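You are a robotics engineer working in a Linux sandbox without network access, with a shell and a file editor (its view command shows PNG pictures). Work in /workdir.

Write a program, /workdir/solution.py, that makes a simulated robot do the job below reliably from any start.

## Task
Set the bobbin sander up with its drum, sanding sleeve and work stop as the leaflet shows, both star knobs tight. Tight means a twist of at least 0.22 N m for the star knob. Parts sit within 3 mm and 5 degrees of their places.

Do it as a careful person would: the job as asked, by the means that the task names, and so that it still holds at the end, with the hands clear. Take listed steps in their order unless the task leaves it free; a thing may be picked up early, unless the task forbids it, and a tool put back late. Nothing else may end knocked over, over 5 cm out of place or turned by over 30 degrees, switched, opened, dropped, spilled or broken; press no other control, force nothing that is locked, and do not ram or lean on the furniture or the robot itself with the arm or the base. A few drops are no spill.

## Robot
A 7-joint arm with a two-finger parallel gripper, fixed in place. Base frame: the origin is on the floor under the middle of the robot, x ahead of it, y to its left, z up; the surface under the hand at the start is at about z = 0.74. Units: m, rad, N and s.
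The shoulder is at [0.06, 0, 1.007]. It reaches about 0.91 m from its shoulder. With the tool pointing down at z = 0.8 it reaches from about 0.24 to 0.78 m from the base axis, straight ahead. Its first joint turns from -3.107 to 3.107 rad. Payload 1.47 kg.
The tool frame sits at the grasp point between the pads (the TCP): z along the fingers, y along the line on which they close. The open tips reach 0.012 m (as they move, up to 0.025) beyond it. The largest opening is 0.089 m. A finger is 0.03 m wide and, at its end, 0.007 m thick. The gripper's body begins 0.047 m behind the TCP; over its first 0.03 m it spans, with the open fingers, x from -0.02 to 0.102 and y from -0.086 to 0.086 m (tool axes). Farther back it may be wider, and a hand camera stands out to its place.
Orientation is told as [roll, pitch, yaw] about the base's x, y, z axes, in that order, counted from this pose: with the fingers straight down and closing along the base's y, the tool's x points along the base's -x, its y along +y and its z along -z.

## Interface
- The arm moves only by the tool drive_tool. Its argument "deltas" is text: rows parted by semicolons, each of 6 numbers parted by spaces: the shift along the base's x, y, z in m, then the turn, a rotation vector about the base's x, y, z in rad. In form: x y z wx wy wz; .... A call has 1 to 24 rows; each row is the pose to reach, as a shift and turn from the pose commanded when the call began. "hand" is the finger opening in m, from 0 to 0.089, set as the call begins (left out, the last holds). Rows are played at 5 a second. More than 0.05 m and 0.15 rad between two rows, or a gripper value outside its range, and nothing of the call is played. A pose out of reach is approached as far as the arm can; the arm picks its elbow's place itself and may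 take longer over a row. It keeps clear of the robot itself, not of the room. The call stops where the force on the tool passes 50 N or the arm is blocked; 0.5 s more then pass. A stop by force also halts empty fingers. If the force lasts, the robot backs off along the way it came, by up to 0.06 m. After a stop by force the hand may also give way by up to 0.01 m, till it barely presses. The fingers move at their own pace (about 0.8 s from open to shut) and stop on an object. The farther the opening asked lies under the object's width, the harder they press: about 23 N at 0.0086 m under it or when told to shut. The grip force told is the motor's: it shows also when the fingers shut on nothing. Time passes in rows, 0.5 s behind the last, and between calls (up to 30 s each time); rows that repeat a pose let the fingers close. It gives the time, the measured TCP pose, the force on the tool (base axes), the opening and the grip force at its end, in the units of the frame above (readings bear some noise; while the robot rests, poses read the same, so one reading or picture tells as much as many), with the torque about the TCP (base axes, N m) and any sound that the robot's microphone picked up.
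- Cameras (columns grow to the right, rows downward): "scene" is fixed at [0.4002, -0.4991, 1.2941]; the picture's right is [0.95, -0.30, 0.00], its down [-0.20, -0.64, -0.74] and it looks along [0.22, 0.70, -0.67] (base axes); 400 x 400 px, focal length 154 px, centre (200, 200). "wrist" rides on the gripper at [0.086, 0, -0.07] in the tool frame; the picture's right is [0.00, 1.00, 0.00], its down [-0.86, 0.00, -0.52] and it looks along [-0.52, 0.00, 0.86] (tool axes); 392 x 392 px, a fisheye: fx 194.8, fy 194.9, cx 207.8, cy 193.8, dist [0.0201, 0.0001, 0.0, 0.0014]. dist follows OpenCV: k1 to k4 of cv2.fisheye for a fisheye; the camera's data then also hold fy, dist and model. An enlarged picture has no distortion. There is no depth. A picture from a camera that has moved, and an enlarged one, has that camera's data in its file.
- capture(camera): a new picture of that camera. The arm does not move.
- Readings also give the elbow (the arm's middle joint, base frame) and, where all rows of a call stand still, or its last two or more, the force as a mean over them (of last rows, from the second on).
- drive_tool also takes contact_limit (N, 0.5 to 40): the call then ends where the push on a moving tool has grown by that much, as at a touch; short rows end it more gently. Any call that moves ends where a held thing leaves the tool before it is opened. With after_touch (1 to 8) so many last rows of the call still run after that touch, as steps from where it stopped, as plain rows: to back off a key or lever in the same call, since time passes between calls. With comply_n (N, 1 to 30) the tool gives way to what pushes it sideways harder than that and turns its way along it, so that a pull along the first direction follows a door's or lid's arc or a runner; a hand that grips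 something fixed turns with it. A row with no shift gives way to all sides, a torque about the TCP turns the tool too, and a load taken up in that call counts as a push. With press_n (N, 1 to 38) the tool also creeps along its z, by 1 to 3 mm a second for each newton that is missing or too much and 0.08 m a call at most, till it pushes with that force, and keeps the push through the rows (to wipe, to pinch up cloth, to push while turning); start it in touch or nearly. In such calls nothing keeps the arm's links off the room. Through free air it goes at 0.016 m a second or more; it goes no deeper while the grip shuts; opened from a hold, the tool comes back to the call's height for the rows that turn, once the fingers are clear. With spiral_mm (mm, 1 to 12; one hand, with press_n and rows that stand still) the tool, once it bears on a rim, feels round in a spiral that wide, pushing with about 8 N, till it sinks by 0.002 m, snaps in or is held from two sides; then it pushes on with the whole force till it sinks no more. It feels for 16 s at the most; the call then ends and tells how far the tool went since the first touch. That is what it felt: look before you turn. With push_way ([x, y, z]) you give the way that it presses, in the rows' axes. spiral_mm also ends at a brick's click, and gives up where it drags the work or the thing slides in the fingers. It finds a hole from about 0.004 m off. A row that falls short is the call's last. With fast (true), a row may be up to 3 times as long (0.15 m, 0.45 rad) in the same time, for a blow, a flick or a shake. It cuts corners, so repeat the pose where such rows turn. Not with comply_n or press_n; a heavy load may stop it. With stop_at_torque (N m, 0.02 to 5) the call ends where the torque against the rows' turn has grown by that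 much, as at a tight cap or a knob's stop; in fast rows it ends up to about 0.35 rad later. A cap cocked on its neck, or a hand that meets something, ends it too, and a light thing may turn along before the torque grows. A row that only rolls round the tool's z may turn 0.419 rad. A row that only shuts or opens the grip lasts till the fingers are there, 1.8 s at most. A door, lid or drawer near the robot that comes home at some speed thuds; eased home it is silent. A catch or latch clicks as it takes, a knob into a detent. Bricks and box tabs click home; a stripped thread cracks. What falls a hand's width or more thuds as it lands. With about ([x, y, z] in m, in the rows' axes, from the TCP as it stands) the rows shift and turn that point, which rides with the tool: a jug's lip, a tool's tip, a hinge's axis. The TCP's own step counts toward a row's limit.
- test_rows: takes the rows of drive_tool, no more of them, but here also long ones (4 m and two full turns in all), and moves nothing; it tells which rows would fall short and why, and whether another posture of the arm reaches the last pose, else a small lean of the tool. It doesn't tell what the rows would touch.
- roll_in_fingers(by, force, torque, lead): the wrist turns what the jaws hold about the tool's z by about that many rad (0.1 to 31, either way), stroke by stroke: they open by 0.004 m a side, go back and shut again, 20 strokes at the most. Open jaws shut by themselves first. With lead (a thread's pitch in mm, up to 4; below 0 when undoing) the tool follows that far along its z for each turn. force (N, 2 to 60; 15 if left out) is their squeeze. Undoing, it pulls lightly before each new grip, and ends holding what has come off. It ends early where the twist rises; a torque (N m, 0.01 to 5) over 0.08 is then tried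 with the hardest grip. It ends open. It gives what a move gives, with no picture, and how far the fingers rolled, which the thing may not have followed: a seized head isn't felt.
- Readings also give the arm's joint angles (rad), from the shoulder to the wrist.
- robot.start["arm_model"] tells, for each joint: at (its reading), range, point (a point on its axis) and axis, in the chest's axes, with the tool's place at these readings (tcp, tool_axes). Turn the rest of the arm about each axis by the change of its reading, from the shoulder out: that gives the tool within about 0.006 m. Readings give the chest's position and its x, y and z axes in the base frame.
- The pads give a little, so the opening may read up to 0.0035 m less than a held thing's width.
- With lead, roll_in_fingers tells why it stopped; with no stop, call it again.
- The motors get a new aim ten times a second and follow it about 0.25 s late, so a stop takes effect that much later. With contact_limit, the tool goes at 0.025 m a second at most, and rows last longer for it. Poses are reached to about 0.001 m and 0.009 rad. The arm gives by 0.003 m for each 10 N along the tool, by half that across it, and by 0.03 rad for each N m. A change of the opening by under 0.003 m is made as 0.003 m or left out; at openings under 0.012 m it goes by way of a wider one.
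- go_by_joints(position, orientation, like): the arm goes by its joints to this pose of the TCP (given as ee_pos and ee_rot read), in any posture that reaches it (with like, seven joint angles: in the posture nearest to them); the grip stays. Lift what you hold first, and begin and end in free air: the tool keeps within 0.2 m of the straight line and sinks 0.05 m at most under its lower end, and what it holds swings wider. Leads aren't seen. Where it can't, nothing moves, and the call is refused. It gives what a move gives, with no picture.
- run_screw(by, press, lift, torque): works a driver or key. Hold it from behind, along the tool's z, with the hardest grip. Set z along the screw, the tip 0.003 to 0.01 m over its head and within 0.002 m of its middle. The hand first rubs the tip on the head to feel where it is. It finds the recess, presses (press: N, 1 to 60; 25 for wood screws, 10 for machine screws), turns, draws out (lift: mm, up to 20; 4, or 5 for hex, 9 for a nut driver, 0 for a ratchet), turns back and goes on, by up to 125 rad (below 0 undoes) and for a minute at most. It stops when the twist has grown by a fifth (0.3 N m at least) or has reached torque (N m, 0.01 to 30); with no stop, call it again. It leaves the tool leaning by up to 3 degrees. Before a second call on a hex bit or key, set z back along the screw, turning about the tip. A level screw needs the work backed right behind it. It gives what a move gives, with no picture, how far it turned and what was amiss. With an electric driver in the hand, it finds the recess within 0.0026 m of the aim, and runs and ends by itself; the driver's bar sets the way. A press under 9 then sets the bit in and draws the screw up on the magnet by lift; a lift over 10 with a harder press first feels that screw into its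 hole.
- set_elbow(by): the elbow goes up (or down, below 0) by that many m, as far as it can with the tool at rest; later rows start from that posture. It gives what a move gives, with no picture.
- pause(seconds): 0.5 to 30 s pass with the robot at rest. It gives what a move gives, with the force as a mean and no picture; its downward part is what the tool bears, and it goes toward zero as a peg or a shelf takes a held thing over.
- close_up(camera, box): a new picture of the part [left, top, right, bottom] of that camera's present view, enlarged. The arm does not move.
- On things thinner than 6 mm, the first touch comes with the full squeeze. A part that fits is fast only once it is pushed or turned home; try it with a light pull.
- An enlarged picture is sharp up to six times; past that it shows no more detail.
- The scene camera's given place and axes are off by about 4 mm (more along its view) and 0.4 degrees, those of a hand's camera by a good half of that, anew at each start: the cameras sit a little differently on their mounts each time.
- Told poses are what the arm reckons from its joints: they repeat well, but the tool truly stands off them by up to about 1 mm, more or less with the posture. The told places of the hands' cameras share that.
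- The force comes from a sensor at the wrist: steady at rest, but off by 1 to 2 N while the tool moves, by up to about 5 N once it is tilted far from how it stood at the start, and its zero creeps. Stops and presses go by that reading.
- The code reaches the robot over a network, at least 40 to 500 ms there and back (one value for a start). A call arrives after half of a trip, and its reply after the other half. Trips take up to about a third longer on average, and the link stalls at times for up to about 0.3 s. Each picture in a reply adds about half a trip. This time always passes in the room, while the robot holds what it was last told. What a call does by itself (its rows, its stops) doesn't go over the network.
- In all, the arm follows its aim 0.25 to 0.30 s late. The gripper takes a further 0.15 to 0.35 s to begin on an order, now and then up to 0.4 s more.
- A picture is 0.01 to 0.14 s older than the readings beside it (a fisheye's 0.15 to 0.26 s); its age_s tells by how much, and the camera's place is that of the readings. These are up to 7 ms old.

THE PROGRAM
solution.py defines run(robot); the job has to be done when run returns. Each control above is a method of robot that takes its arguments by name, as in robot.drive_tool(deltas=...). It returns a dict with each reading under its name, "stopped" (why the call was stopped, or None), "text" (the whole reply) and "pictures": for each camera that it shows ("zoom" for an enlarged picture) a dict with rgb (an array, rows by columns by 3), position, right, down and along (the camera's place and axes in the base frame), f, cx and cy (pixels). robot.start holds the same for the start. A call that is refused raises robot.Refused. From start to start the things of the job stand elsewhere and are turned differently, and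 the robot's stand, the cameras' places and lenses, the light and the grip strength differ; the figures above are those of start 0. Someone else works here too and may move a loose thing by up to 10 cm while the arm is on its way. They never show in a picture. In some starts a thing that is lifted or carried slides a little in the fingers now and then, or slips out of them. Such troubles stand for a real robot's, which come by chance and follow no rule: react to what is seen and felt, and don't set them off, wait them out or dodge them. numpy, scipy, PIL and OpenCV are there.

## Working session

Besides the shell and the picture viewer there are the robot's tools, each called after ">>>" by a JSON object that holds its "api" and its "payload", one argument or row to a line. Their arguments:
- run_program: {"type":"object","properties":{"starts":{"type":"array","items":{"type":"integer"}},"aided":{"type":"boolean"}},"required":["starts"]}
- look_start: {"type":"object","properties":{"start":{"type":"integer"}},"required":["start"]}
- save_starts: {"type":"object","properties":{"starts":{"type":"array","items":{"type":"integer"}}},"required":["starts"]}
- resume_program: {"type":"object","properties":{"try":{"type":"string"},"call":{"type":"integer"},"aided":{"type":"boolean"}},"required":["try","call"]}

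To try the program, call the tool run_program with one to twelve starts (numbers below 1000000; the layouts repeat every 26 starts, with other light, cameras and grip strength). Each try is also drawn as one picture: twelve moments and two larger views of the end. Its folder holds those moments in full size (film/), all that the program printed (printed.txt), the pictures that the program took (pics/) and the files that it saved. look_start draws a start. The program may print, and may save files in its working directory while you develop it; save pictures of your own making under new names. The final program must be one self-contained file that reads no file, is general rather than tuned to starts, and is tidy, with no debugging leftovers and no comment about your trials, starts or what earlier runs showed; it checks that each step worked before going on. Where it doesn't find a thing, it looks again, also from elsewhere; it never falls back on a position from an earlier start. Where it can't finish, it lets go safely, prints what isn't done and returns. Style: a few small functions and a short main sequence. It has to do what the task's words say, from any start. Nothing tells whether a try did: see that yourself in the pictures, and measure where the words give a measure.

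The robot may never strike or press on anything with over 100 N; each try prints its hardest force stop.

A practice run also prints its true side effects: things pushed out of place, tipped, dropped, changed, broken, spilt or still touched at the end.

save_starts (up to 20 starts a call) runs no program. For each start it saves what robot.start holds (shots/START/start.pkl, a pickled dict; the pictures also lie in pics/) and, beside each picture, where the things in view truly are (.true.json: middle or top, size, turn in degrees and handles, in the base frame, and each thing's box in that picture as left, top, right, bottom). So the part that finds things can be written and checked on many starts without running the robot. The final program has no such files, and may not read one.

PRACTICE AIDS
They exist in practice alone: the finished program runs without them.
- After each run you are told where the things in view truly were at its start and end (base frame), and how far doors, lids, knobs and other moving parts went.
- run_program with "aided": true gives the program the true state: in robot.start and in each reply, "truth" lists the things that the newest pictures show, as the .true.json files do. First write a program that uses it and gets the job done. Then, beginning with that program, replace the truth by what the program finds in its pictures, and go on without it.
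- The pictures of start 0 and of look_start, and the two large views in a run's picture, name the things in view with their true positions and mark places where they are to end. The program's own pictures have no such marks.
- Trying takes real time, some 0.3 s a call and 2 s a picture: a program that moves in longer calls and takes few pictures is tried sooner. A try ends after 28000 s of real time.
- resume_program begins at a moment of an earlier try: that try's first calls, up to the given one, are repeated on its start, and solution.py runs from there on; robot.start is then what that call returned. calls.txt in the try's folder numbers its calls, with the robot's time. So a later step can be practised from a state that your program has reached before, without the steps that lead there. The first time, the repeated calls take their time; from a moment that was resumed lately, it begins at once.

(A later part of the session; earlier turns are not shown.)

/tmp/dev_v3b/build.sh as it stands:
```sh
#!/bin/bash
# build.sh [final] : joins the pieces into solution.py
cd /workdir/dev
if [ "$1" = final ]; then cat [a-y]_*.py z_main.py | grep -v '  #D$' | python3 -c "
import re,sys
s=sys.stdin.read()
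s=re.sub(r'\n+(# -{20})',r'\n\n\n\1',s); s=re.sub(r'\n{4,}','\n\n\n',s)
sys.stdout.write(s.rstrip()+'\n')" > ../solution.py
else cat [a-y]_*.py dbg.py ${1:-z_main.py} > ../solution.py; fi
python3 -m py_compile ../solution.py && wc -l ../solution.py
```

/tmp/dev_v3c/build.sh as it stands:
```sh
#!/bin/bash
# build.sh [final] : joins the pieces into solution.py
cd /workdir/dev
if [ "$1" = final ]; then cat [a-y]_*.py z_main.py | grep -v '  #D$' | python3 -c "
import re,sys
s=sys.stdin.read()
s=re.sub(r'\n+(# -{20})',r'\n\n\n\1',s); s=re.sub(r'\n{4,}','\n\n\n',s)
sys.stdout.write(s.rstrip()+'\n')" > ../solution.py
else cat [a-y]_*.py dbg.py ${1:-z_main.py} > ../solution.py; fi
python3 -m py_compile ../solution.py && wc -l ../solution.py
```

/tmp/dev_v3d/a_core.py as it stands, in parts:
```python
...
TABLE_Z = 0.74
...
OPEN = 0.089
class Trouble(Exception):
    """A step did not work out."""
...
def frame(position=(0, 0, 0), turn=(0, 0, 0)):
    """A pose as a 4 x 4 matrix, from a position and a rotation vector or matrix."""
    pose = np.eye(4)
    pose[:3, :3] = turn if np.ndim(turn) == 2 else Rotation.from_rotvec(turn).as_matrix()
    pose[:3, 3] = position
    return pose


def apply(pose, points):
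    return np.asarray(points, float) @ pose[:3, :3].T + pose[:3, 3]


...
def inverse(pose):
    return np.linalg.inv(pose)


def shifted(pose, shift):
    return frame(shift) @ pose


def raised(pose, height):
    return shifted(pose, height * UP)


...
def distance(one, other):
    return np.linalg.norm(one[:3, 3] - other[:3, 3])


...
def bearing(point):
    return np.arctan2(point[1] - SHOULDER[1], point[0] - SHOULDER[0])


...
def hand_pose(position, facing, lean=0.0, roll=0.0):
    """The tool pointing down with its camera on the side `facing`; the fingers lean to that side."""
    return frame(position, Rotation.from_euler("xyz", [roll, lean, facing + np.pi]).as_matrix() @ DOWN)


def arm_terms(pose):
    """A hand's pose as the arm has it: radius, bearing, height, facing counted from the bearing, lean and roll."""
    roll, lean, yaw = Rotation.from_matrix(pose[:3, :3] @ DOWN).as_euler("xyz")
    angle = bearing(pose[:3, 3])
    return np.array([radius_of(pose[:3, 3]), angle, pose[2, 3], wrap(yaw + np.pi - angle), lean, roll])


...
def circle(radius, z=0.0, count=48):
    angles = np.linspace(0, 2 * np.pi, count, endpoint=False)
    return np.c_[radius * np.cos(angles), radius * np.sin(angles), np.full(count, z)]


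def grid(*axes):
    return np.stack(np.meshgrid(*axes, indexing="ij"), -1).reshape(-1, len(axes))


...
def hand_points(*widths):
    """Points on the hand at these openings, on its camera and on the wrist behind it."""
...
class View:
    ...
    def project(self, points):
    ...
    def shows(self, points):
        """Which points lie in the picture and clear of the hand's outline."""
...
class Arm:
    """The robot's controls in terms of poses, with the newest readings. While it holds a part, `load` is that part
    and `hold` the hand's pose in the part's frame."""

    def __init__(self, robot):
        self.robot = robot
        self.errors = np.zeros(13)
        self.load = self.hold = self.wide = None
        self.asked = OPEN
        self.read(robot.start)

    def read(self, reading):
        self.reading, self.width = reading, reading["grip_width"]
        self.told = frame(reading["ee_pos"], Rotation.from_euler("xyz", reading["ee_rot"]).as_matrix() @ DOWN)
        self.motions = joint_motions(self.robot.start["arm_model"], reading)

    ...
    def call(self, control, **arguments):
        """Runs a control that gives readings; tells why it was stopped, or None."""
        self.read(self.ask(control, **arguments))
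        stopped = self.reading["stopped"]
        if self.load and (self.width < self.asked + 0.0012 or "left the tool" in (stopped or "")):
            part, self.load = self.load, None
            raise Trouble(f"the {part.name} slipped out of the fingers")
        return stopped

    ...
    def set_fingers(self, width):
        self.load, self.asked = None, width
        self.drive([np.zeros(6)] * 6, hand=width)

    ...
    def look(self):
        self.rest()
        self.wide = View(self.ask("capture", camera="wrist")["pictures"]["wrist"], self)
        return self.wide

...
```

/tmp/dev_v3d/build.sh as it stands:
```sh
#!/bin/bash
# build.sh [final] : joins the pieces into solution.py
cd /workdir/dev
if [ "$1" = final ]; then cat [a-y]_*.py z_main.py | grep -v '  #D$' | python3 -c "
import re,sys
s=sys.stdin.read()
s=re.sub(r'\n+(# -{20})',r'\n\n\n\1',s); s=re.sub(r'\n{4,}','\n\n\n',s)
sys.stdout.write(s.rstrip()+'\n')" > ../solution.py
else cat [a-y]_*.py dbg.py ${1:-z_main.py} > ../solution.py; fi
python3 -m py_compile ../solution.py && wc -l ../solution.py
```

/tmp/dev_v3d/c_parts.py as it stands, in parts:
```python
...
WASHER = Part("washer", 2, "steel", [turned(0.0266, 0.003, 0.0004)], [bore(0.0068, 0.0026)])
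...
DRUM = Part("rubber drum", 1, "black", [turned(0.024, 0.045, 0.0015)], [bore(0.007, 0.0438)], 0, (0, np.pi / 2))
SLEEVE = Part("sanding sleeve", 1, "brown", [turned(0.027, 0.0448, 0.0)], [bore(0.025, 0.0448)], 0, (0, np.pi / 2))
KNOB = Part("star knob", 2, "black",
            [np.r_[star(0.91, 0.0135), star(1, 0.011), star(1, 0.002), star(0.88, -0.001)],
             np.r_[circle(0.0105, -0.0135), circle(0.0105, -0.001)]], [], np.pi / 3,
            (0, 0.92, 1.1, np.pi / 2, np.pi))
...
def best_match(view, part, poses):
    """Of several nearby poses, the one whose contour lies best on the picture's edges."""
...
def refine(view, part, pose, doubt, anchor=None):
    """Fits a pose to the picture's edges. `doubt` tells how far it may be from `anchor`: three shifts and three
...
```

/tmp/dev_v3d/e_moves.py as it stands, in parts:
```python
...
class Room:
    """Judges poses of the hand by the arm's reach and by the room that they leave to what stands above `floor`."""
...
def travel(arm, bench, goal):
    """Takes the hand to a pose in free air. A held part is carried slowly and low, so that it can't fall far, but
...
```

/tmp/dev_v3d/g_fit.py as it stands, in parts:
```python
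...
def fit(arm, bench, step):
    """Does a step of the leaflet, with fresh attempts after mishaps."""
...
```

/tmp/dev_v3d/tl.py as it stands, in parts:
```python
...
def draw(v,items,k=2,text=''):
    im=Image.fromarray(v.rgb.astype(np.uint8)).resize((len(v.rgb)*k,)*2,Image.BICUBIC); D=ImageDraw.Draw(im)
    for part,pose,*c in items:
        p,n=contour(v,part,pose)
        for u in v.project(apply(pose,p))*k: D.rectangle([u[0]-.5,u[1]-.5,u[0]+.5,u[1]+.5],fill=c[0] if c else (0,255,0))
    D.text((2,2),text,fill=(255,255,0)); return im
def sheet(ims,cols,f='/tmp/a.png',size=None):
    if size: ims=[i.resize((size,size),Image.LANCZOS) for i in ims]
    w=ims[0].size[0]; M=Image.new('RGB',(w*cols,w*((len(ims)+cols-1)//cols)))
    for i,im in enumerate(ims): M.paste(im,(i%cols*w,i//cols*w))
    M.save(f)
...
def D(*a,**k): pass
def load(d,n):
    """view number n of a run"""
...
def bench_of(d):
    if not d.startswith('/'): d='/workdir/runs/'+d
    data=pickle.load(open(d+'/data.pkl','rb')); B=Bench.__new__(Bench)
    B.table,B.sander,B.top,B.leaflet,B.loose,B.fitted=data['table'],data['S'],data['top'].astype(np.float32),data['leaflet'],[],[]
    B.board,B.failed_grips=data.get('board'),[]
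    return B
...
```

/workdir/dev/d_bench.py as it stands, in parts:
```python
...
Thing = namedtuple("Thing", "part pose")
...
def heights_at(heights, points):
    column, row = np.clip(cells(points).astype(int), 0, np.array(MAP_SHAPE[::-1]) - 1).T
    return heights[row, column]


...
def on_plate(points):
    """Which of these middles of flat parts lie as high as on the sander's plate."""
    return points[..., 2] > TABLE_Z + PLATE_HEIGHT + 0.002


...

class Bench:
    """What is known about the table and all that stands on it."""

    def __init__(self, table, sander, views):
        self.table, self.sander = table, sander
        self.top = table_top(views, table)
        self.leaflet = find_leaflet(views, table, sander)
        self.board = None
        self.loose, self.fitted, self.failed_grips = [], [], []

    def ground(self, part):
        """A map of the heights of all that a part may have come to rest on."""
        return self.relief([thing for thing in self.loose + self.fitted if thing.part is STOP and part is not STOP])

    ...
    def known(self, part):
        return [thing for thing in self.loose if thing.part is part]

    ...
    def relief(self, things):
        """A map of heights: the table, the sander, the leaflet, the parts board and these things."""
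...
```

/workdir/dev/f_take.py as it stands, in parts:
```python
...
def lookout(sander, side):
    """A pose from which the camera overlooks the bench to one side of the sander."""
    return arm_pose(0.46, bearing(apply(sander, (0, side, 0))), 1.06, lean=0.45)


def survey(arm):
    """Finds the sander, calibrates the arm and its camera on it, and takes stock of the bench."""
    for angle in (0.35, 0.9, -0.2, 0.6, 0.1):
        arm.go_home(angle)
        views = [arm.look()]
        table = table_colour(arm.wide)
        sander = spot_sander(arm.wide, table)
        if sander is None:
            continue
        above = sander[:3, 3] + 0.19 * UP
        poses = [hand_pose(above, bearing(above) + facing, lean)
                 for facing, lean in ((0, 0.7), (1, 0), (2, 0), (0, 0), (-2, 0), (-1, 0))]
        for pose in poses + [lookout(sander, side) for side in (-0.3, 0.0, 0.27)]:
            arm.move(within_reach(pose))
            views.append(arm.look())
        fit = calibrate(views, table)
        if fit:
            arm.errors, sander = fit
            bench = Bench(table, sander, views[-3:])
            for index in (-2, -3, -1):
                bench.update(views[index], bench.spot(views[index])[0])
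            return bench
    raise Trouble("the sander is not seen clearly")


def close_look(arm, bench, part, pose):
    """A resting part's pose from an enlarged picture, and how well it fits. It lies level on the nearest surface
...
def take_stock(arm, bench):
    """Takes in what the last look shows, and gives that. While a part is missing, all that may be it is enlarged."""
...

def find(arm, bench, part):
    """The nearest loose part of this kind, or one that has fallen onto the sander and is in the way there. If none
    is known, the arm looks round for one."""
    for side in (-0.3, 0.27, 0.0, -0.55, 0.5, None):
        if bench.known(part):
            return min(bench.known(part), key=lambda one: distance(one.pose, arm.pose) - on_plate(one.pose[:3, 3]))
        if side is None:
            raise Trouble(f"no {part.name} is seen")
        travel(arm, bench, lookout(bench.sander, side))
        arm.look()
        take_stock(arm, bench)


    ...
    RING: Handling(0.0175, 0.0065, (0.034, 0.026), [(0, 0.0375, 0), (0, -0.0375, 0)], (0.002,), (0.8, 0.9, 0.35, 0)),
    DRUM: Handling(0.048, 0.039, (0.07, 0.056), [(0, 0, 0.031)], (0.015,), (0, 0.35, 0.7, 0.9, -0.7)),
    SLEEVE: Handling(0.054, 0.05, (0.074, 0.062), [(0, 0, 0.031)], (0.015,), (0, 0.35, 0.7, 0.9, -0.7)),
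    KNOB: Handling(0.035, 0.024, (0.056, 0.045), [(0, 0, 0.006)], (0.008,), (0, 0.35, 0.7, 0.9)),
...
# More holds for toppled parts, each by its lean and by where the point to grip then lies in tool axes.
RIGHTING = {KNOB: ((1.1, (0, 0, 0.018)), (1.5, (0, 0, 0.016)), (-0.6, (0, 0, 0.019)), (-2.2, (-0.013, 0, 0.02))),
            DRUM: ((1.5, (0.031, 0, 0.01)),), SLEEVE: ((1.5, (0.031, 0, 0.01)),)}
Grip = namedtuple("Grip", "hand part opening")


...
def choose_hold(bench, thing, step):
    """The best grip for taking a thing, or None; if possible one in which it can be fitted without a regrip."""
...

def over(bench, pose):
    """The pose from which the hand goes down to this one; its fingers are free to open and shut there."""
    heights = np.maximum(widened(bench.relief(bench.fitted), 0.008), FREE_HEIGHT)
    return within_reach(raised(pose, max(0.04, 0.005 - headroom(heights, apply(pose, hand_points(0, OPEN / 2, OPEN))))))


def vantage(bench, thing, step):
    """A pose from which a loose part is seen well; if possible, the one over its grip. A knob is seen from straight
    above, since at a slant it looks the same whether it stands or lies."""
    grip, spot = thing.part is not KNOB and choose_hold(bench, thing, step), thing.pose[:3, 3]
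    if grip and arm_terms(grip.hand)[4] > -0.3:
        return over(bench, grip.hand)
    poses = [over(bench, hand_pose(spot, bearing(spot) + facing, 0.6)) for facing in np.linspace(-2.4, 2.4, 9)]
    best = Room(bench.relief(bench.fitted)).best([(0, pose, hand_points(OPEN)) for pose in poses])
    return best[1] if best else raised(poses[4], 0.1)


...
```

```bash
cd /workdir; cat > /tmp/lw.py <<'E'
exec(open('/workdir/dev/tl.py').read())
ims=[]
for r in ('061_start50','061_start44','059_start32'):
    fs=sorted(glob.glob(f'/workdir/runs/{r}/pic*.pkl'),key=lambda f:int(re.findall(r'(\d+)\.pkl',f)[0])); c=[]
    for f in fs:
        n=int(re.findall(r'(\d+)\.pkl',f)[0]); q=pickle.load(open(f,'rb'))
        if q['camera']!='wrist' or not q['pic'].get('model'): continue
        for t in q['truth'] or []:
            if t['name']=='drum washer' and 25<t['tilt']<40:
                v=load(r,n); ray=np.array(t['centre'])-v.eye
                if v.shows(np.array([t['centre']]))[0]: c.append((round(np.linalg.norm(ray),3),round(np.degrees(np.arctan2(np.hypot(*ray[:2]),-ray[2]))),n,t['centre']))
    print(r,[x[:3] for x in c])
    seen=set()
    for d,a,n,cen in sorted(c,key=lambda x:x[0]+x[1]/300):
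        if (round(d,2),a//3) in seen: continue
        seen.add((round(d,2),a//3))
        v=load(r,n); u=v.project(np.array(cen)); b=45
        im=Image.fromarray(v.rgb.astype(np.uint8)).crop((int(u[0])-b,int(u[1])-b,int(u[0])+b,int(u[1])+b)).resize((300,300),Image.BICUBIC)
        ImageDraw.Draw(im).text((2,2),f'{r} {n} d{d} a{a}',fill=(255,255,0)); ims.append(im)
        if len(seen)==5: break
sheet(ims,5)
E
python3 /tmp/lw.py
```

```text
061_start50 [(np.float64(0.168), 15, 57), (np.float64(0.331), 42, 62), (np.float64(0.305), 36, 66), (np.float64(0.33), 42, 91), (np.float64(0.306), 36, 95), (np.float64(0.588), 46, 100), (np.float64(0.408), 6, 105), (np.float64(0.313), 33, 122), (np.float64(0.303), 34, 127), (np.float64(0.223), 50, 132), (np.float64(0.331), 42, 138), (np.float64(0.331), 42, 164), (np.float64(0.306), 36, 168), (np.float64(0.333), 42, 208), (np.float64(0.332), 42, 222), (np.float64(0.364), 38, 240), (np.float64(0.354), 39, 245), (np.float64(0.355), 39, 250), (np.float64(0.355), 39, 254), (np.float64(0.272), 55, 264), (np.float64(0.332), 42, 269), (np.float64(0.39), 61, 274), (np.float64(0.362), 38, 290), (np.float64(0.332), 42, 295), (np.float64(0.587), 46, 300), (np.float64(0.408), 6, 306), (np.float64(0.433), 21, 309), (np.float64(0.725), 56, 314), (np.float64(0.426), 18, 322), (np.float64(0.426), 18, 328), (np.float64(0.331), 42, 331), (np.float64(0.305), 36, 336), (np.float64(0.587), 46, 343), (np.float64(0.408), 6, 349), (np.float64(0.434), 21, 352), (np.float64(0.725), 56, 357), (np.float64(0.425), 17, 364), (np.float64(0.425), 17, 370), (np.float64(0.332), 42, 373), (np.float64(0.305), 36, 378), (np.float64(0.587), 46, 385), (np.float64(0.408), 6, 391), (np.float64(0.433), 21, 395), (np.float64(0.425), 17, 407), (np.float64(0.425), 17, 413), (np.float64(0.332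), 42, 416), (np.float64(0.305), 36, 421), (np.float64(0.587), 46, 427), (np.float64(0.408), 6, 432), (np.float64(0.433), 21, 436), (np.float64(0.725), 56, 441), (np.float64(0.425), 18, 448), (np.float64(0.425), 18, 454), (np.float64(0.332), 42, 458), (np.float64(0.305), 36, 463), (np.float64(0.587), 46, 469), (np.float64(0.408), 6, 476), (np.float64(0.434), 21, 480), (np.float64(0.724), 56, 485), (np.float64(0.424), 17, 493), (np.float64(0.424), 17, 499), (np.float64(0.332), 42, 503), (np.float64(0.305), 36, 508), (np.float64(0.587), 46, 515), (np.float64(0.408), 6, 520), (np.float64(0.433), 21, 524), (np.float64(0.725), 56, 528), (np.float64(0.425), 17, 535), (np.float64(0.425), 17, 541), (np.float64(0.332), 42, 545), (np.float64(0.306), 36, 550), (np.float64(0.587), 46, 556), (np.float64(0.408), 6, 561), (np.float64(0.434), 21, 565), (np.float64(0.725), 56, 570), (np.float64(0.425), 17, 578), (np.float64(0.425), 17, 584), (np.float64(0.332), 42, 588), (np.float64(0.305), 36, 593), (np.float64(0.586), 46, 599), (np.float64(0.408), 6, 604), (np.float64(0.433), 21, 608), (np.float64(0.725), 56, 612), (np.float64(0.425), 17, 619), (np.float64(0.425), 17, 625), (np.float64(0.331), 42, 628), (np.float64(0.305), 36, 636), (np.float64(0.587), 46, 642), (np.float64(0.407), 6, 648), (np.float64(0.433), 21, 651), (np.float64(0.725), 56, 656), (np.float64(0.425), 17, 664), (np.float64(0.425), 17, 670), (np.float64(0.332), 42, 673), (np.float64(0.305), 36, 679), (np.float64(0.586), 46, 685), (np.float64(0.407), 6, 692), (np.float64(0.434), 21, 696), (np.float64(0.725), 56, 700), (np.float64(0.425), 17, 707), (np.float64(0.425), 17, 713), (np.float64(0.331), 42, 716), (np.float64(0.304), 36, 722), (np.float64(0.587), 46, 728), (np.float64(0.407), 6, 734), (np.float64(0.433), 21, 737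), (np.float64(0.726), 56, 742), (np.float64(0.425), 18, 749), (np.float64(0.425), 18, 755), (np.float64(0.332), 42, 759), (np.float64(0.305), 36, 764), (np.float64(0.588), 46, 770), (np.float64(0.408), 6, 775), (np.float64(0.434), 21, 779), (np.float64(0.725), 56, 784), (np.float64(0.425), 17, 791), (np.float64(0.425), 17, 797), (np.float64(0.331), 42, 801), (np.float64(0.305), 36, 806), (np.float64(0.587), 46, 813), (np.float64(0.408), 6, 818), (np.float64(0.434), 21, 822), (np.float64(0.726), 56, 827), (np.float64(0.425), 18, 834), (np.float64(0.425), 18, 840), (np.float64(0.332), 42, 844), (np.float64(0.305), 36, 849), (np.float64(0.587), 46, 855), (np.float64(0.408), 6, 861), (np.float64(0.434), 21, 864), (np.float64(0.725), 56, 869), (np.float64(0.425), 17, 877), (np.float64(0.425), 17, 883), (np.float64(0.332), 42, 887), (np.float64(0.305), 36, 892), (np.float64(0.587), 46, 898), (np.float64(0.407), 6, 903), (np.float64(0.434), 21, 906), (np.float64(0.425), 17, 917), (np.float64(0.425), 17, 923), (np.float64(0.332), 42, 927), (np.float64(0.305), 36, 932), (np.float64(0.586), 46, 938), (np.float64(0.408), 6, 945), (np.float64(0.434), 21, 949), (np.float64(0.724), 56, 954), (np.float64(0.425), 17, 961), (np.float64(0.425), 17, 967), (np.float64(0.332), 42, 970), (np.float64(0.305), 36, 975), (np.float64(0.588), 46, 982), (np.float64(0.407), 6, 988), (np.float64(0.434), 21, 992), (np.float64(0.725), 56, 997), (np.float64(0.425), 17, 1004), (np.float64(0.425), 17, 1010), (np.float64(0.331), 42, 1013), (np.float64(0.305), 36, 1018), (np.float64(0.588), 46, 1024), (np.float64(0.407), 6, 1030), (np.float64(0.434), 21, 1033), (np.float64(0.726), 56, 1038), (np.float64(0.425), 17, 1045), (np.float64(0.425), 17, 1051), (np.float64(0.331), 42, 1054), (np.float64(0.305), 36,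 1059), (np.float64(0.587), 46, 1065), (np.float64(0.408), 6, 1070), (np.float64(0.433), 21, 1074), (np.float64(0.425), 17, 1084), (np.float64(0.425), 17, 1090), (np.float64(0.332), 42, 1094), (np.float64(0.305), 36, 1099), (np.float64(0.587), 46, 1105), (np.float64(0.408), 6, 1110), (np.float64(0.434), 21, 1113), (np.float64(0.424), 17, 1127), (np.float64(0.424), 17, 1133)]
061_start44 [(np.float64(0.162), 18, 61), (np.float64(0.316), 40, 71), (np.float64(0.341), 44, 111), (np.float64(0.317), 40, 145), (np.float64(0.555), 44, 151), (np.float64(0.409), 12, 157), (np.float64(0.428), 20, 163), (np.float64(0.327), 55, 219), (np.float64(0.301), 63, 226), (np.float64(0.271), 48, 236), (np.float64(0.34), 44, 241), (np.float64(0.316), 40, 246), (np.float64(0.286), 45, 251), (np.float64(0.258), 51, 258), (np.float64(0.373), 41, 266), (np.float64(0.363), 42, 271), (np.float64(0.316), 40, 314), (np.float64(0.555), 44, 320), (np.float64(0.409), 12, 326), (np.float64(0.428), 20, 330), (np.float64(0.445), 26, 340), (np.float64(0.445), 26, 345), (np.float64(0.317), 40, 353), (np.float64(0.554), 44, 358), (np.float64(0.409), 12, 363), (np.float64(0.428), 20, 366), (np.float64(0.445), 26, 375), (np.float64(0.445), 26, 379), (np.float64(0.316), 40, 388), (np.float64(0.554), 44, 393), (np.float64(0.41), 12, 398), (np.float64(0.427), 20, 402), (np.float64(0.445), 26, 413), (np.float64(0.445), 26, 417), (np.float64(0.316), 40, 426), (np.float64(0.555), 44, 431), (np.float64(0.409), 12, 435), (np.float64(0.428), 20, 439), (np.float64(0.445), 26, 450), (np.float64(0.445), 26, 454), (np.float64(0.316), 40, 464), (np.float64(0.554), 44, 470), (np.float64(0.409), 12, 475), (np.float64(0.428), 20, 478), (np.float64(0.445), 26, 489), (np.float64(0.445), 26, 493), (np.float64(0.34), 44, 498), (np.float64(0.316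), 40, 502), (np.float64(0.554), 44, 507), (np.float64(0.41), 12, 512), (np.float64(0.428), 20, 515), (np.float64(0.444), 26, 526), (np.float64(0.444), 26, 530), (np.float64(0.316), 40, 539), (np.float64(0.555), 44, 544), (np.float64(0.409), 12, 548), (np.float64(0.427), 20, 552), (np.float64(0.445), 26, 562), (np.float64(0.445), 26, 566), (np.float64(0.316), 40, 574), (np.float64(0.555), 44, 579), (np.float64(0.41), 12, 583), (np.float64(0.428), 20, 587), (np.float64(0.446), 26, 597), (np.float64(0.446), 26, 601), (np.float64(0.316), 40, 609), (np.float64(0.555), 44, 614), (np.float64(0.409), 12, 619), (np.float64(0.428), 20, 623), (np.float64(0.445), 26, 632), (np.float64(0.445), 26, 636), (np.float64(0.316), 40, 645), (np.float64(0.555), 44, 650), (np.float64(0.409), 12, 655), (np.float64(0.428), 20, 659), (np.float64(0.445), 26, 668), (np.float64(0.445), 26, 672), (np.float64(0.316), 40, 681), (np.float64(0.554), 44, 686), (np.float64(0.41), 12, 691), (np.float64(0.427), 20, 694), (np.float64(0.445), 26, 704), (np.float64(0.445), 26, 708), (np.float64(0.316), 40, 717), (np.float64(0.554), 44, 722), (np.float64(0.41), 12, 726), (np.float64(0.427), 20, 729), (np.float64(0.446), 26, 739), (np.float64(0.446), 26, 743), (np.float64(0.316), 40, 752), (np.float64(0.554), 44, 757), (np.float64(0.41), 12, 762), (np.float64(0.428), 20, 766), (np.float64(0.445), 26, 775), (np.float64(0.445), 26, 779), (np.float64(0.317), 40, 788), (np.float64(0.554), 44, 793), (np.float64(0.41), 12, 798), (np.float64(0.427), 20, 802), (np.float64(0.445), 26, 812), (np.float64(0.445), 26, 816), (np.float64(0.316), 40, 826), (np.float64(0.555), 44, 832), (np.float64(0.41), 12, 837), (np.float64(0.427), 20, 840), (np.float64(0.446), 26, 850), (np.float64(0.446), 26, 854), (np.float64(0.316), 40, 863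), (np.float64(0.554), 44, 868), (np.float64(0.409), 12, 873), (np.float64(0.427), 20, 877), (np.float64(0.446), 26, 886), (np.float64(0.446), 26, 890), (np.float64(0.316), 40, 899), (np.float64(0.554), 44, 904), (np.float64(0.409), 12, 908), (np.float64(0.427), 20, 912), (np.float64(0.445), 26, 923), (np.float64(0.444), 26, 927), (np.float64(0.316), 40, 935), (np.float64(0.554), 44, 940), (np.float64(0.409), 12, 944), (np.float64(0.428), 20, 948), (np.float64(0.445), 26, 958), (np.float64(0.445), 26, 962), (np.float64(0.316), 40, 971), (np.float64(0.554), 44, 976), (np.float64(0.409), 12, 981), (np.float64(0.428), 20, 985)]
059_start32 [(np.float64(0.162), 15, 60), (np.float64(0.326), 42, 67), (np.float64(0.31), 39, 71), (np.float64(0.326), 42, 97), (np.float64(0.311), 39, 101), (np.float64(0.326), 42, 137), (np.float64(0.326), 43, 161), (np.float64(0.311), 39, 165), (np.float64(0.491), 36, 171), (np.float64(0.421), 19, 175), (np.float64(0.326), 43, 194), (np.float64(0.31), 39, 199), (np.float64(0.326), 42, 219), (np.float64(0.31), 39, 224), (np.float64(0.326), 42, 245), (np.float64(0.311), 39, 249), (np.float64(0.327), 47, 254), (np.float64(0.326), 42, 269), (np.float64(0.311), 39, 273), (np.float64(0.326), 43, 292), (np.float64(0.31), 39, 296), (np.float64(0.325), 43, 315), (np.float64(0.311), 39, 319), (np.float64(0.326), 42, 339), (np.float64(0.31), 39, 343), (np.float64(0.326), 47, 348), (np.float64(0.326), 43, 364), (np.float64(0.311), 39, 368), (np.float64(0.327), 42, 387), (np.float64(0.311), 39, 391), (np.float64(0.326), 43, 411), (np.float64(0.311), 39, 415), (np.float64(0.326), 42, 436), (np.float64(0.311), 39, 441), (np.float64(0.326), 47, 447), (np.float64(0.325), 42, 463), (np.float64(0.311), 39, 467), (np.float64(0.326), 42, 487), (np.float64(0.31), 39, 491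), (np.float64(0.326), 42, 510), (np.float64(0.31), 39, 514), (np.float64(0.327), 42, 536), (np.float64(0.31), 39, 540), (np.float64(0.327), 47, 546), (np.float64(0.326), 42, 562), (np.float64(0.311), 39, 566), (np.float64(0.326), 42, 587), (np.float64(0.31), 39, 592), (np.float64(0.325), 42, 620), (np.float64(0.311), 39, 624), (np.float64(0.49), 36, 629), (np.float64(0.326), 43, 684), (np.float64(0.326), 43, 694), (np.float64(0.325), 42, 720), (np.float64(0.31), 40, 724), (np.float64(0.49), 36, 729), (np.float64(0.491), 36, 737), (np.float64(0.492), 36, 746), (np.float64(0.491), 36, 755), (np.float64(0.49), 36, 763), (np.float64(0.491), 36, 772), (np.float64(0.326), 42, 784), (np.float64(0.31), 39, 789), (np.float64(0.491), 36, 794), (np.float64(0.491), 36, 803), (np.float64(0.49), 36, 811), (np.float64(0.491), 36, 819), (np.float64(0.49), 36, 827), (np.float64(0.491), 36, 835), (np.float64(0.325), 42, 847), (np.float64(0.311), 39, 851), (np.float64(0.491), 36, 856), (np.float64(0.491), 36, 864), (np.float64(0.491), 36, 872), (np.float64(0.491), 36, 881), (np.float64(0.491), 36, 889), (np.float64(0.491), 36, 897), (np.float64(0.326), 43, 910), (np.float64(0.31), 39, 914), (np.float64(0.491), 36, 919), (np.float64(0.491), 36, 928), (np.float64(0.491), 36, 937), (np.float64(0.491), 36, 945), (np.float64(0.492), 36, 952), (np.float64(0.491), 36, 960), (np.float64(0.326), 42, 973), (np.float64(0.31), 39, 977), (np.float64(0.491), 36, 982), (np.float64(0.491), 36, 990), (np.float64(0.491), 36, 1001), (np.float64(0.49), 36, 1010), (np.float64(0.491), 36, 1019), (np.float64(0.49), 36, 1027), (np.float64(0.325), 43, 1040), (np.float64(0.311), 39, 1044), (np.float64(0.491), 36, 1049), (np.float64(0.49), 36, 1057), (np.float64(0.491), 36, 1066), (np.float64(0.491), 36, 1075), (np.float64(0.491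), 36, 1083), (np.float64(0.491), 36, 1092), (np.float64(0.325), 42, 1105), (np.float64(0.311), 39, 1109), (np.float64(0.491), 36, 1115), (np.float64(0.491), 36, 1123), (np.float64(0.49), 36, 1131), (np.float64(0.49), 36, 1140), (np.float64(0.491), 36, 1148), (np.float64(0.491), 36, 1157), (np.float64(0.326), 42, 1168), (np.float64(0.31), 39, 1172), (np.float64(0.491), 36, 1178), (np.float64(0.492), 36, 1186), (np.float64(0.491), 36, 1194), (np.float64(0.49), 36, 1202), (np.float64(0.492), 36, 1210), (np.float64(0.492), 36, 1219), (np.float64(0.326), 42, 1234), (np.float64(0.311), 39, 1239), (np.float64(0.49), 36, 1245), (np.float64(0.49), 36, 1254), (np.float64(0.491), 36, 1263), (np.float64(0.491), 36, 1271), (np.float64(0.491), 36, 1280), (np.float64(0.491), 36, 1289), (np.float64(0.326), 43, 1302), (np.float64(0.31), 39, 1306), (np.float64(0.49), 36, 1311), (np.float64(0.491), 36, 1320), (np.float64(0.491), 36, 1328), (np.float64(0.491), 36, 1336), (np.float64(0.491), 36, 1344), (np.float64(0.49), 36, 1352), (np.float64(0.326), 43, 1365), (np.float64(0.31), 39, 1369), (np.float64(0.489), 36, 1374), (np.float64(0.491), 36, 1382), (np.float64(0.491), 36, 1390), (np.float64(0.49), 36, 1399), (np.float64(0.491), 36, 1408), (np.float64(0.491), 36, 1415), (np.float64(0.326), 42, 1428), (np.float64(0.31), 39, 1432), (np.float64(0.491), 36, 1437), (np.float64(0.491), 36, 1447), (np.float64(0.491), 36, 1456), (np.float64(0.492), 36, 1464), (np.float64(0.491), 36, 1471), (np.float64(0.491), 36, 1479), (np.float64(0.325), 43, 1492), (np.float64(0.311), 39, 1496), (np.float64(0.491), 36, 1502), (np.float64(0.491), 36, 1511), (np.float64(0.491), 36, 1519), (np.float64(0.491), 36, 1528), (np.float64(0.491), 36, 1536), (np.float64(0.491), 36, 1545), (np.float64(0.326), 42, 1559), (np.float64(0.31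), 39, 1563), (np.float64(0.491), 36, 1568), (np.float64(0.491), 36, 1577), (np.float64(0.491), 36, 1585), (np.float64(0.49), 36, 1594), (np.float64(0.49), 36, 1603), (np.float64(0.491), 36, 1611), (np.float64(0.325), 42, 1624), (np.float64(0.31), 39, 1628), (np.float64(0.491), 36, 1633), (np.float64(0.492), 36, 1640), (np.float64(0.49), 36, 1649), (np.float64(0.491), 36, 1657), (np.float64(0.491), 36, 1666), (np.float64(0.492), 36, 1673), (np.float64(0.326), 43, 1688), (np.float64(0.311), 39, 1693), (np.float64(0.49), 36, 1698), (np.float64(0.491), 36, 1706), (np.float64(0.491), 36, 1715), (np.float64(0.491), 36, 1723), (np.float64(0.491), 36, 1732), (np.float64(0.491), 36, 1741), (np.float64(0.325), 42, 1754), (np.float64(0.31), 39, 1758), (np.float64(0.491), 36, 1763), (np.float64(0.491), 36, 1771), (np.float64(0.491), 36, 1780), (np.float64(0.491), 36, 1788), (np.float64(0.492), 36, 1796), (np.float64(0.491), 36, 1804), (np.float64(0.326), 42, 1816), (np.float64(0.31), 39, 1820), (np.float64(0.49), 36, 1825), (np.float64(0.491), 36, 1833), (np.float64(0.491), 36, 1841), (np.float64(0.491), 36, 1849), (np.float64(0.491), 36, 1857), (np.float64(0.491), 36, 1865), (np.float64(0.326), 42, 1876), (np.float64(0.311), 39, 1880), (np.float64(0.491), 36, 1885), (np.float64(0.491), 36, 1896), (np.float64(0.49), 36, 1905), (np.float64(0.491), 36, 1913), (np.float64(0.491), 36, 1922), (np.float64(0.491), 36, 1931)]
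```

View /tmp/a.png

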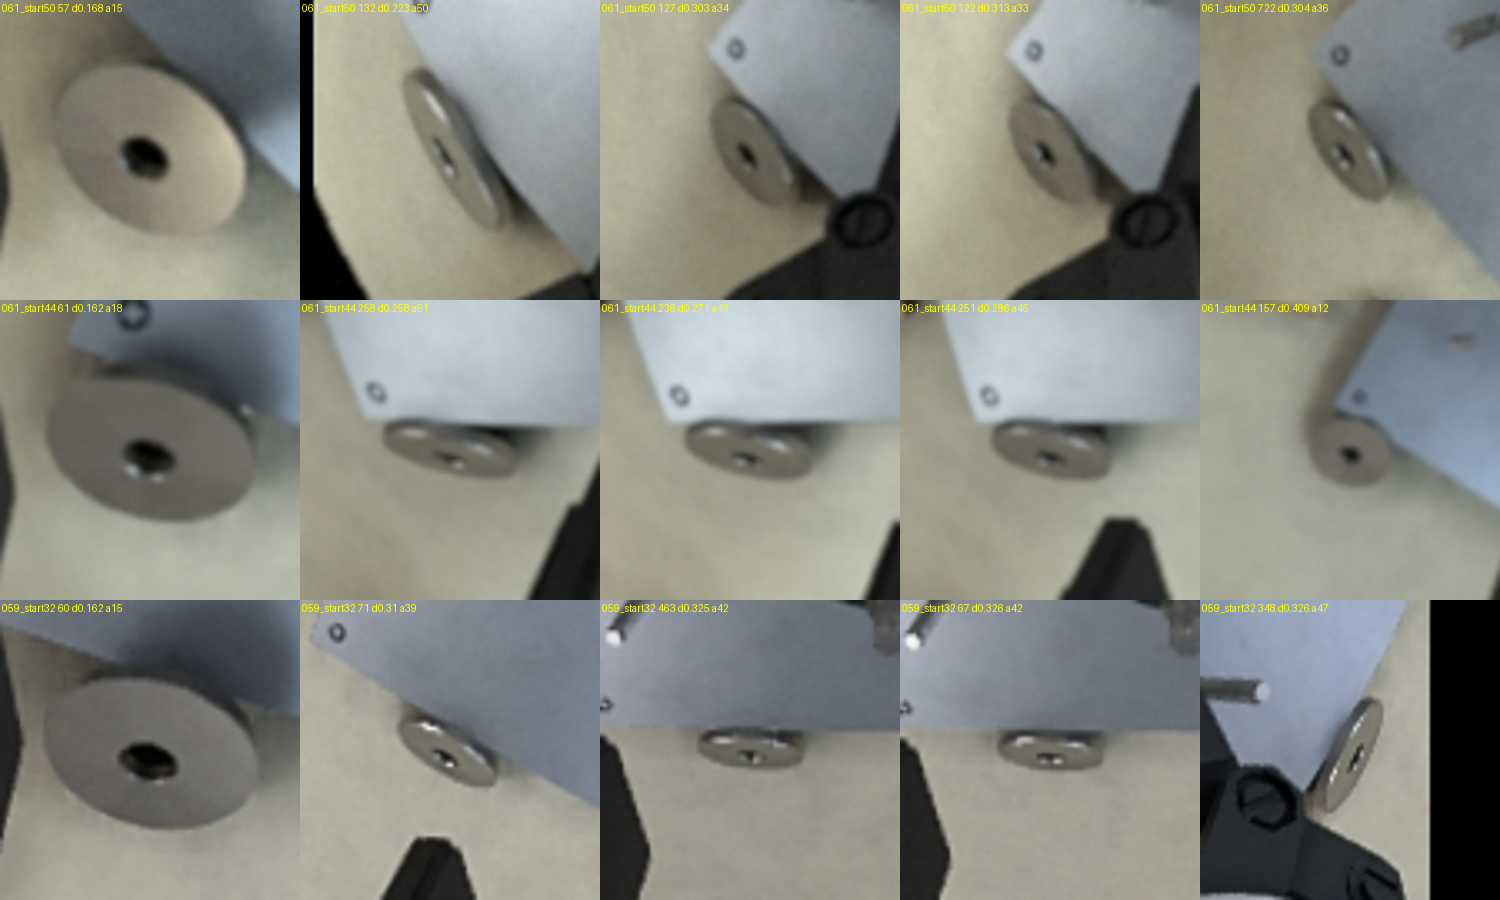

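```bash
cd /workdir; python3 - <<'E'
def sub(p,old,new):
    s=open(p).read(); assert s.count(old)==1,(p,old); open(p,'w').write(s.replace(old,new))
sub('dev/a_core.py','''    """The robot's controls in terms of poses, with the newest readings. While it holds a part, `load` is that part
    and `hold` the hand's pose in the part's frame."""
''','''    """The robot's controls in terms of poses, with the newest readings. While it holds a part, `load` is that part
    and `hold` the hand's pose in the part's frame; `falls` tells which parts slipped out, and where."""
''')
sub('dev/a_core.py','''        self.asked = OPEN
''','''        self.asked, self.falls = OPEN, []
''')
sub('dev/a_core.py','''            part, self.load = self.load, None
''','''            part, self.load = self.load, None
            self.falls.append((part, (self.pose @ inverse(self.hold))[:3, 3]))
''')
sub('dev/d_bench.py','''class Bench:
''','''def by_outline(view, part, ground, spot):
    """The likeliest pose of a flat, round part that lies or leans near a spot, whatever its colour."""
    steps, fits = np.linspace(-0.04, 0.04, 33), []
    for turn in np.r_[[(0, 0, 0)], circle(0.28, count=8), circle(0.56, count=16)]:
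        tilted = frame(turn=turn)
        foot = min(apply(tilted, part.points), key=lambda point: point[2])
        feet = spot + foot + grid(steps, steps, [0])
        feet[:, 2] = heights_at(ground, feet)
        pose = best_match(view, part, np.array([shifted(tilted, one - foot) for one in feet]))
        fits.append(refine(view, part, pose, np.array([0.004, 0.004, 0.002, 0.1, 0.1, 0.1])))
    return max(fits, key=lambda fit: fit[1])[0]


class Bench:
''')
sub('dev/f_take.py','''def find(arm, bench, part):
    """The nearest loose part of this kind, or one that has fallen onto the sander and is in the way there. If none
    is known, the arm looks round for one."""
    for side in (-0.3, 0.27, 0.0, -0.55, 0.5, None):
        if bench.known(part):
            return min(bench.known(part), key=lambda one: distance(one.pose, arm.pose) - on_plate(one.pose[:3, 3]))
        if side is None:
            raise Trouble(f"no {part.name} is seen")
        travel(arm, bench, lookout(bench.sander, side))
        arm.look()
        take_stock(arm, bench)
''','''def search_fall(arm, bench, part, spot):
    """Looks for a washer where it fell. If it leans on something, it mirrors other colours than steel's."""
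    travel(arm, bench, overhead(bench, np.r_[spot[:2], TABLE_Z]))
    pose, quality = close_look(arm, bench, part, by_outline(arm.look(), part, bench.ground(part), spot))
    D("fall", part, pose, quality)  #D
    if quality > 0.7:
        bench.loose.append(Thing(part, pose))


def find(arm, bench, part):
    """The nearest loose part of this kind, or one that has fallen onto the sander and is in the way there. If none
    is known, the arm looks round for one."""
    for side in (-0.3, 0.27, 0.0, -0.55, 0.5):
        if not bench.known(part):
            travel(arm, bench, lookout(bench.sander, side))
            arm.look()
            take_stock(arm, bench)
    for fallen, spot in arm.falls[::-1]:
        if fallen is part is WASHER and not bench.known(part):
            search_fall(arm, bench, part, spot)
    if not bench.known(part):
        raise Trouble(f"no {part.name} is seen")
    return min(bench.known(part), key=lambda one: distance(one.pose, arm.pose) - on_plate(one.pose[:3, 3]))
''')
old_over=open('dev/f_take.py').read()
i=old_over.index('def over(bench, pose):'); j=old_over.index('def vantage(')
over=old_over[i:j]
sub('dev/f_take.py',over,'')
sub('dev/f_take.py','''    grip, spot = thing.part is not KNOB and choose_hold(bench, thing, step), thing.pose[:3, 3]
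    if grip and arm_terms(grip.hand)[4] > -0.3:
        return over(bench, grip.hand)
    poses = [over(bench, hand_pose(spot, bearing(spot) + facing, 0.6)) for facing in np.linspace(-2.4, 2.4, 9)]
    best = Room(bench.relief(bench.fitted)).best([(0, pose, hand_points(OPEN)) for pose in poses])
    return best[1] if best else raised(poses[4], 0.1)
''','''    grip = thing.part is not KNOB and choose_hold(bench, thing, step)
    return over(bench, grip.hand) if grip and arm_terms(grip.hand)[4] > -0.3 else overhead(bench, thing.pose[:3, 3])
''')
sub('dev/f_take.py','''def survey(arm):
''',over+'''def overhead(bench, spot):
    """A pose from which the camera looks straight down on a spot."""
    poses = [over(bench, hand_pose(spot, bearing(spot) + facing, 0.6)) for facing in np.linspace(-2.4, 2.4, 9)]
    best = Room(bench.relief(bench.fitted)).best([(0, pose, hand_points(OPEN)) for pose in poses])
    return best[1] if best else raised(poses[4], 0.1)


def survey(arm):
''')
sub('dev/f_take.py','''(0.015,), (0, 0.35, 0.7, 0.9, -0.7)),
    SLEEVE''','''(0.015,), (0, 0.35, 0.7, 0.9)),
    SLEEVE''')
sub('dev/f_take.py','''(0.015,), (0, 0.35, 0.7, 0.9, -0.7)),
    KNOB''','''(0.015,), (0, 0.35, 0.7, 0.9)),
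    KNOB''')
sub('dev/f_take.py','''RIGHTING = {KNOB: ((1.1, (0, 0, 0.018)), (1.5, (0, 0, 0.016)), (-0.6, (0, 0, 0.019)), (-2.2, (-0.013, 0, 0.02))),
            DRUM: ((1.5, (0.031, 0, 0.01)),), SLEEVE: ((1.5, (0.031, 0, 0.01)),)}
''','''RIGHTING = {KNOB: ((1.1, (0, 0, 0.018)), (1.5, (0, 0, 0.016)), (-0.6, (0, 0, 0.019)), (-2.2, (-0.013, 0, 0.02))),
            DRUM: ((0.9, (0, 0, 0.0155)), (-0.7, (0, 0, 0.0155)), (1.5, (0.031, 0, 0.01)))}
RIGHTING[SLEEVE] = RIGHTING[DRUM]
''')
for f in ('dev/ex14.py','dev/ex15.py'):
    s=open(f).read()
    import re
    s=re.sub(r"\n( +)arm.set_fingers\(min\(arm.width\+0.008,OPEN\)\)",r"\n\1arm.falls.append((arm.load,(arm.pose@inverse(arm.hold))[:3,3]))\n\1arm.set_fingers(min(arm.width+0.008,OPEN))",s)
    open(f,'w').write(s)
E
grep -n "falls" dev/ex14.py dev/ex15.py
cat > /tmp/lw2.py <<'E'
exec(open('/workdir/dev/tl.py').read())
np.set_printoptions(precision=4,suppress=True)
ims=[]
for r,n,spot in (('061_start50',57,(0.4263,0.3135,0.79)),('061_start44',61,(0.4821,0.1755,0.79)),('059_start32',60,(0.366,0.3972,0.79)),('061_start44',157,(0.4821,0.1755,0.79)),('061_start50',105,(0.4263,0.3135,0.79))):
  for off in ((0,0,0),(0.02,-0.015,0),(-0.02,0.015,0)):
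    v=load(r,n); B=bench_of(r); t0=time.time()
    pose=by_outline(v,WASHER,B.ground(WASHER),np.array(spot)+off)
    t=min([t for t in v.truth if t['name']=='drum washer'],key=lambda t:np.linalg.norm(t['centre']-pose[:3,3]))
    print(r,n,pose[:3,3],round(np.degrees(np.arccos(pose[2,2]))),t['centre'],t['tilt'],round(refine(v,WASHER,pose,np.full(6,0.001))[1],2),round(time.time()-t0,1))
  ims.append(draw(v,[(WASHER,pose)]))
sheet(ims,3,size=500)
E
python3 /tmp/lw2.py
```

```text
dev/ex14.py:17:            arm.falls.append((arm.load,(arm.pose@inverse(arm.hold))[:3,3]))
dev/ex15.py:16:        arm.falls.append((arm.load,(arm.pose@inverse(arm.hold))[:3,3]))
061_start50 57 [0.4214 0.3112 0.7556] 37 [0.424, 0.312, 0.757] 32 0.72 2.5
061_start50 57 [0.4234 0.3114 0.7561] 31 [0.424, 0.312, 0.757] 32 0.61 2.3
061_start50 57 [0.4214 0.3112 0.7556] 37 [0.424, 0.312, 0.757] 32 0.72 1.3
061_start44 61 [0.4747 0.1783 0.7565] 33 [0.475, 0.178, 0.757] 33 0.68 1.6
061_start44 61 [0.4747 0.1783 0.7565] 33 [0.475, 0.178, 0.757] 33 0.68 1.7
061_start44 61 [0.4747 0.1783 0.7565] 33 [0.475, 0.178, 0.757] 33 0.68 2.1
059_start32 60 [0.3506 0.3868 0.7556] 37 [0.353, 0.389, 0.757] 32 0.78 2.4
059_start32 60 [0.3521 0.3886 0.7569] 32 [0.353, 0.389, 0.757] 32 0.72 2.0
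059_start32 60 [0.3506 0.3868 0.7556] 37 [0.353, 0.389, 0.757] 32 0.78 2.0
061_start44 157 [0.4746 0.177  0.7565] 32 [0.475, 0.178, 0.757] 33 0.73 1.6
061_start44 157 [0.4746 0.177  0.7565] 32 [0.475, 0.178, 0.757] 33 0.73 1.5
061_start44 157 [0.4746 0.177  0.7565] 32 [0.475, 0.178, 0.757] 33 0.73 1.6
061_start50 105 [0.4215 0.3117 0.7563] 36 [0.424, 0.312, 0.757] 32 0.81 1.5
061_start50 105 [0.4215 0.3117 0.7563] 36 [0.424, 0.312, 0.757] 32 0.81 1.6
061_start50 105 [0.4215 0.3117 0.7563] 36 [0.424, 0.312, 0.757] 32 0.81 1.4
```

```bash
cd /workdir; cat dev/params.txt; dev/build.sh ex14.py
```

```text
SEED=11;CHANCE=0.7;WHICH=range(8)
1709 ../solution.py
```

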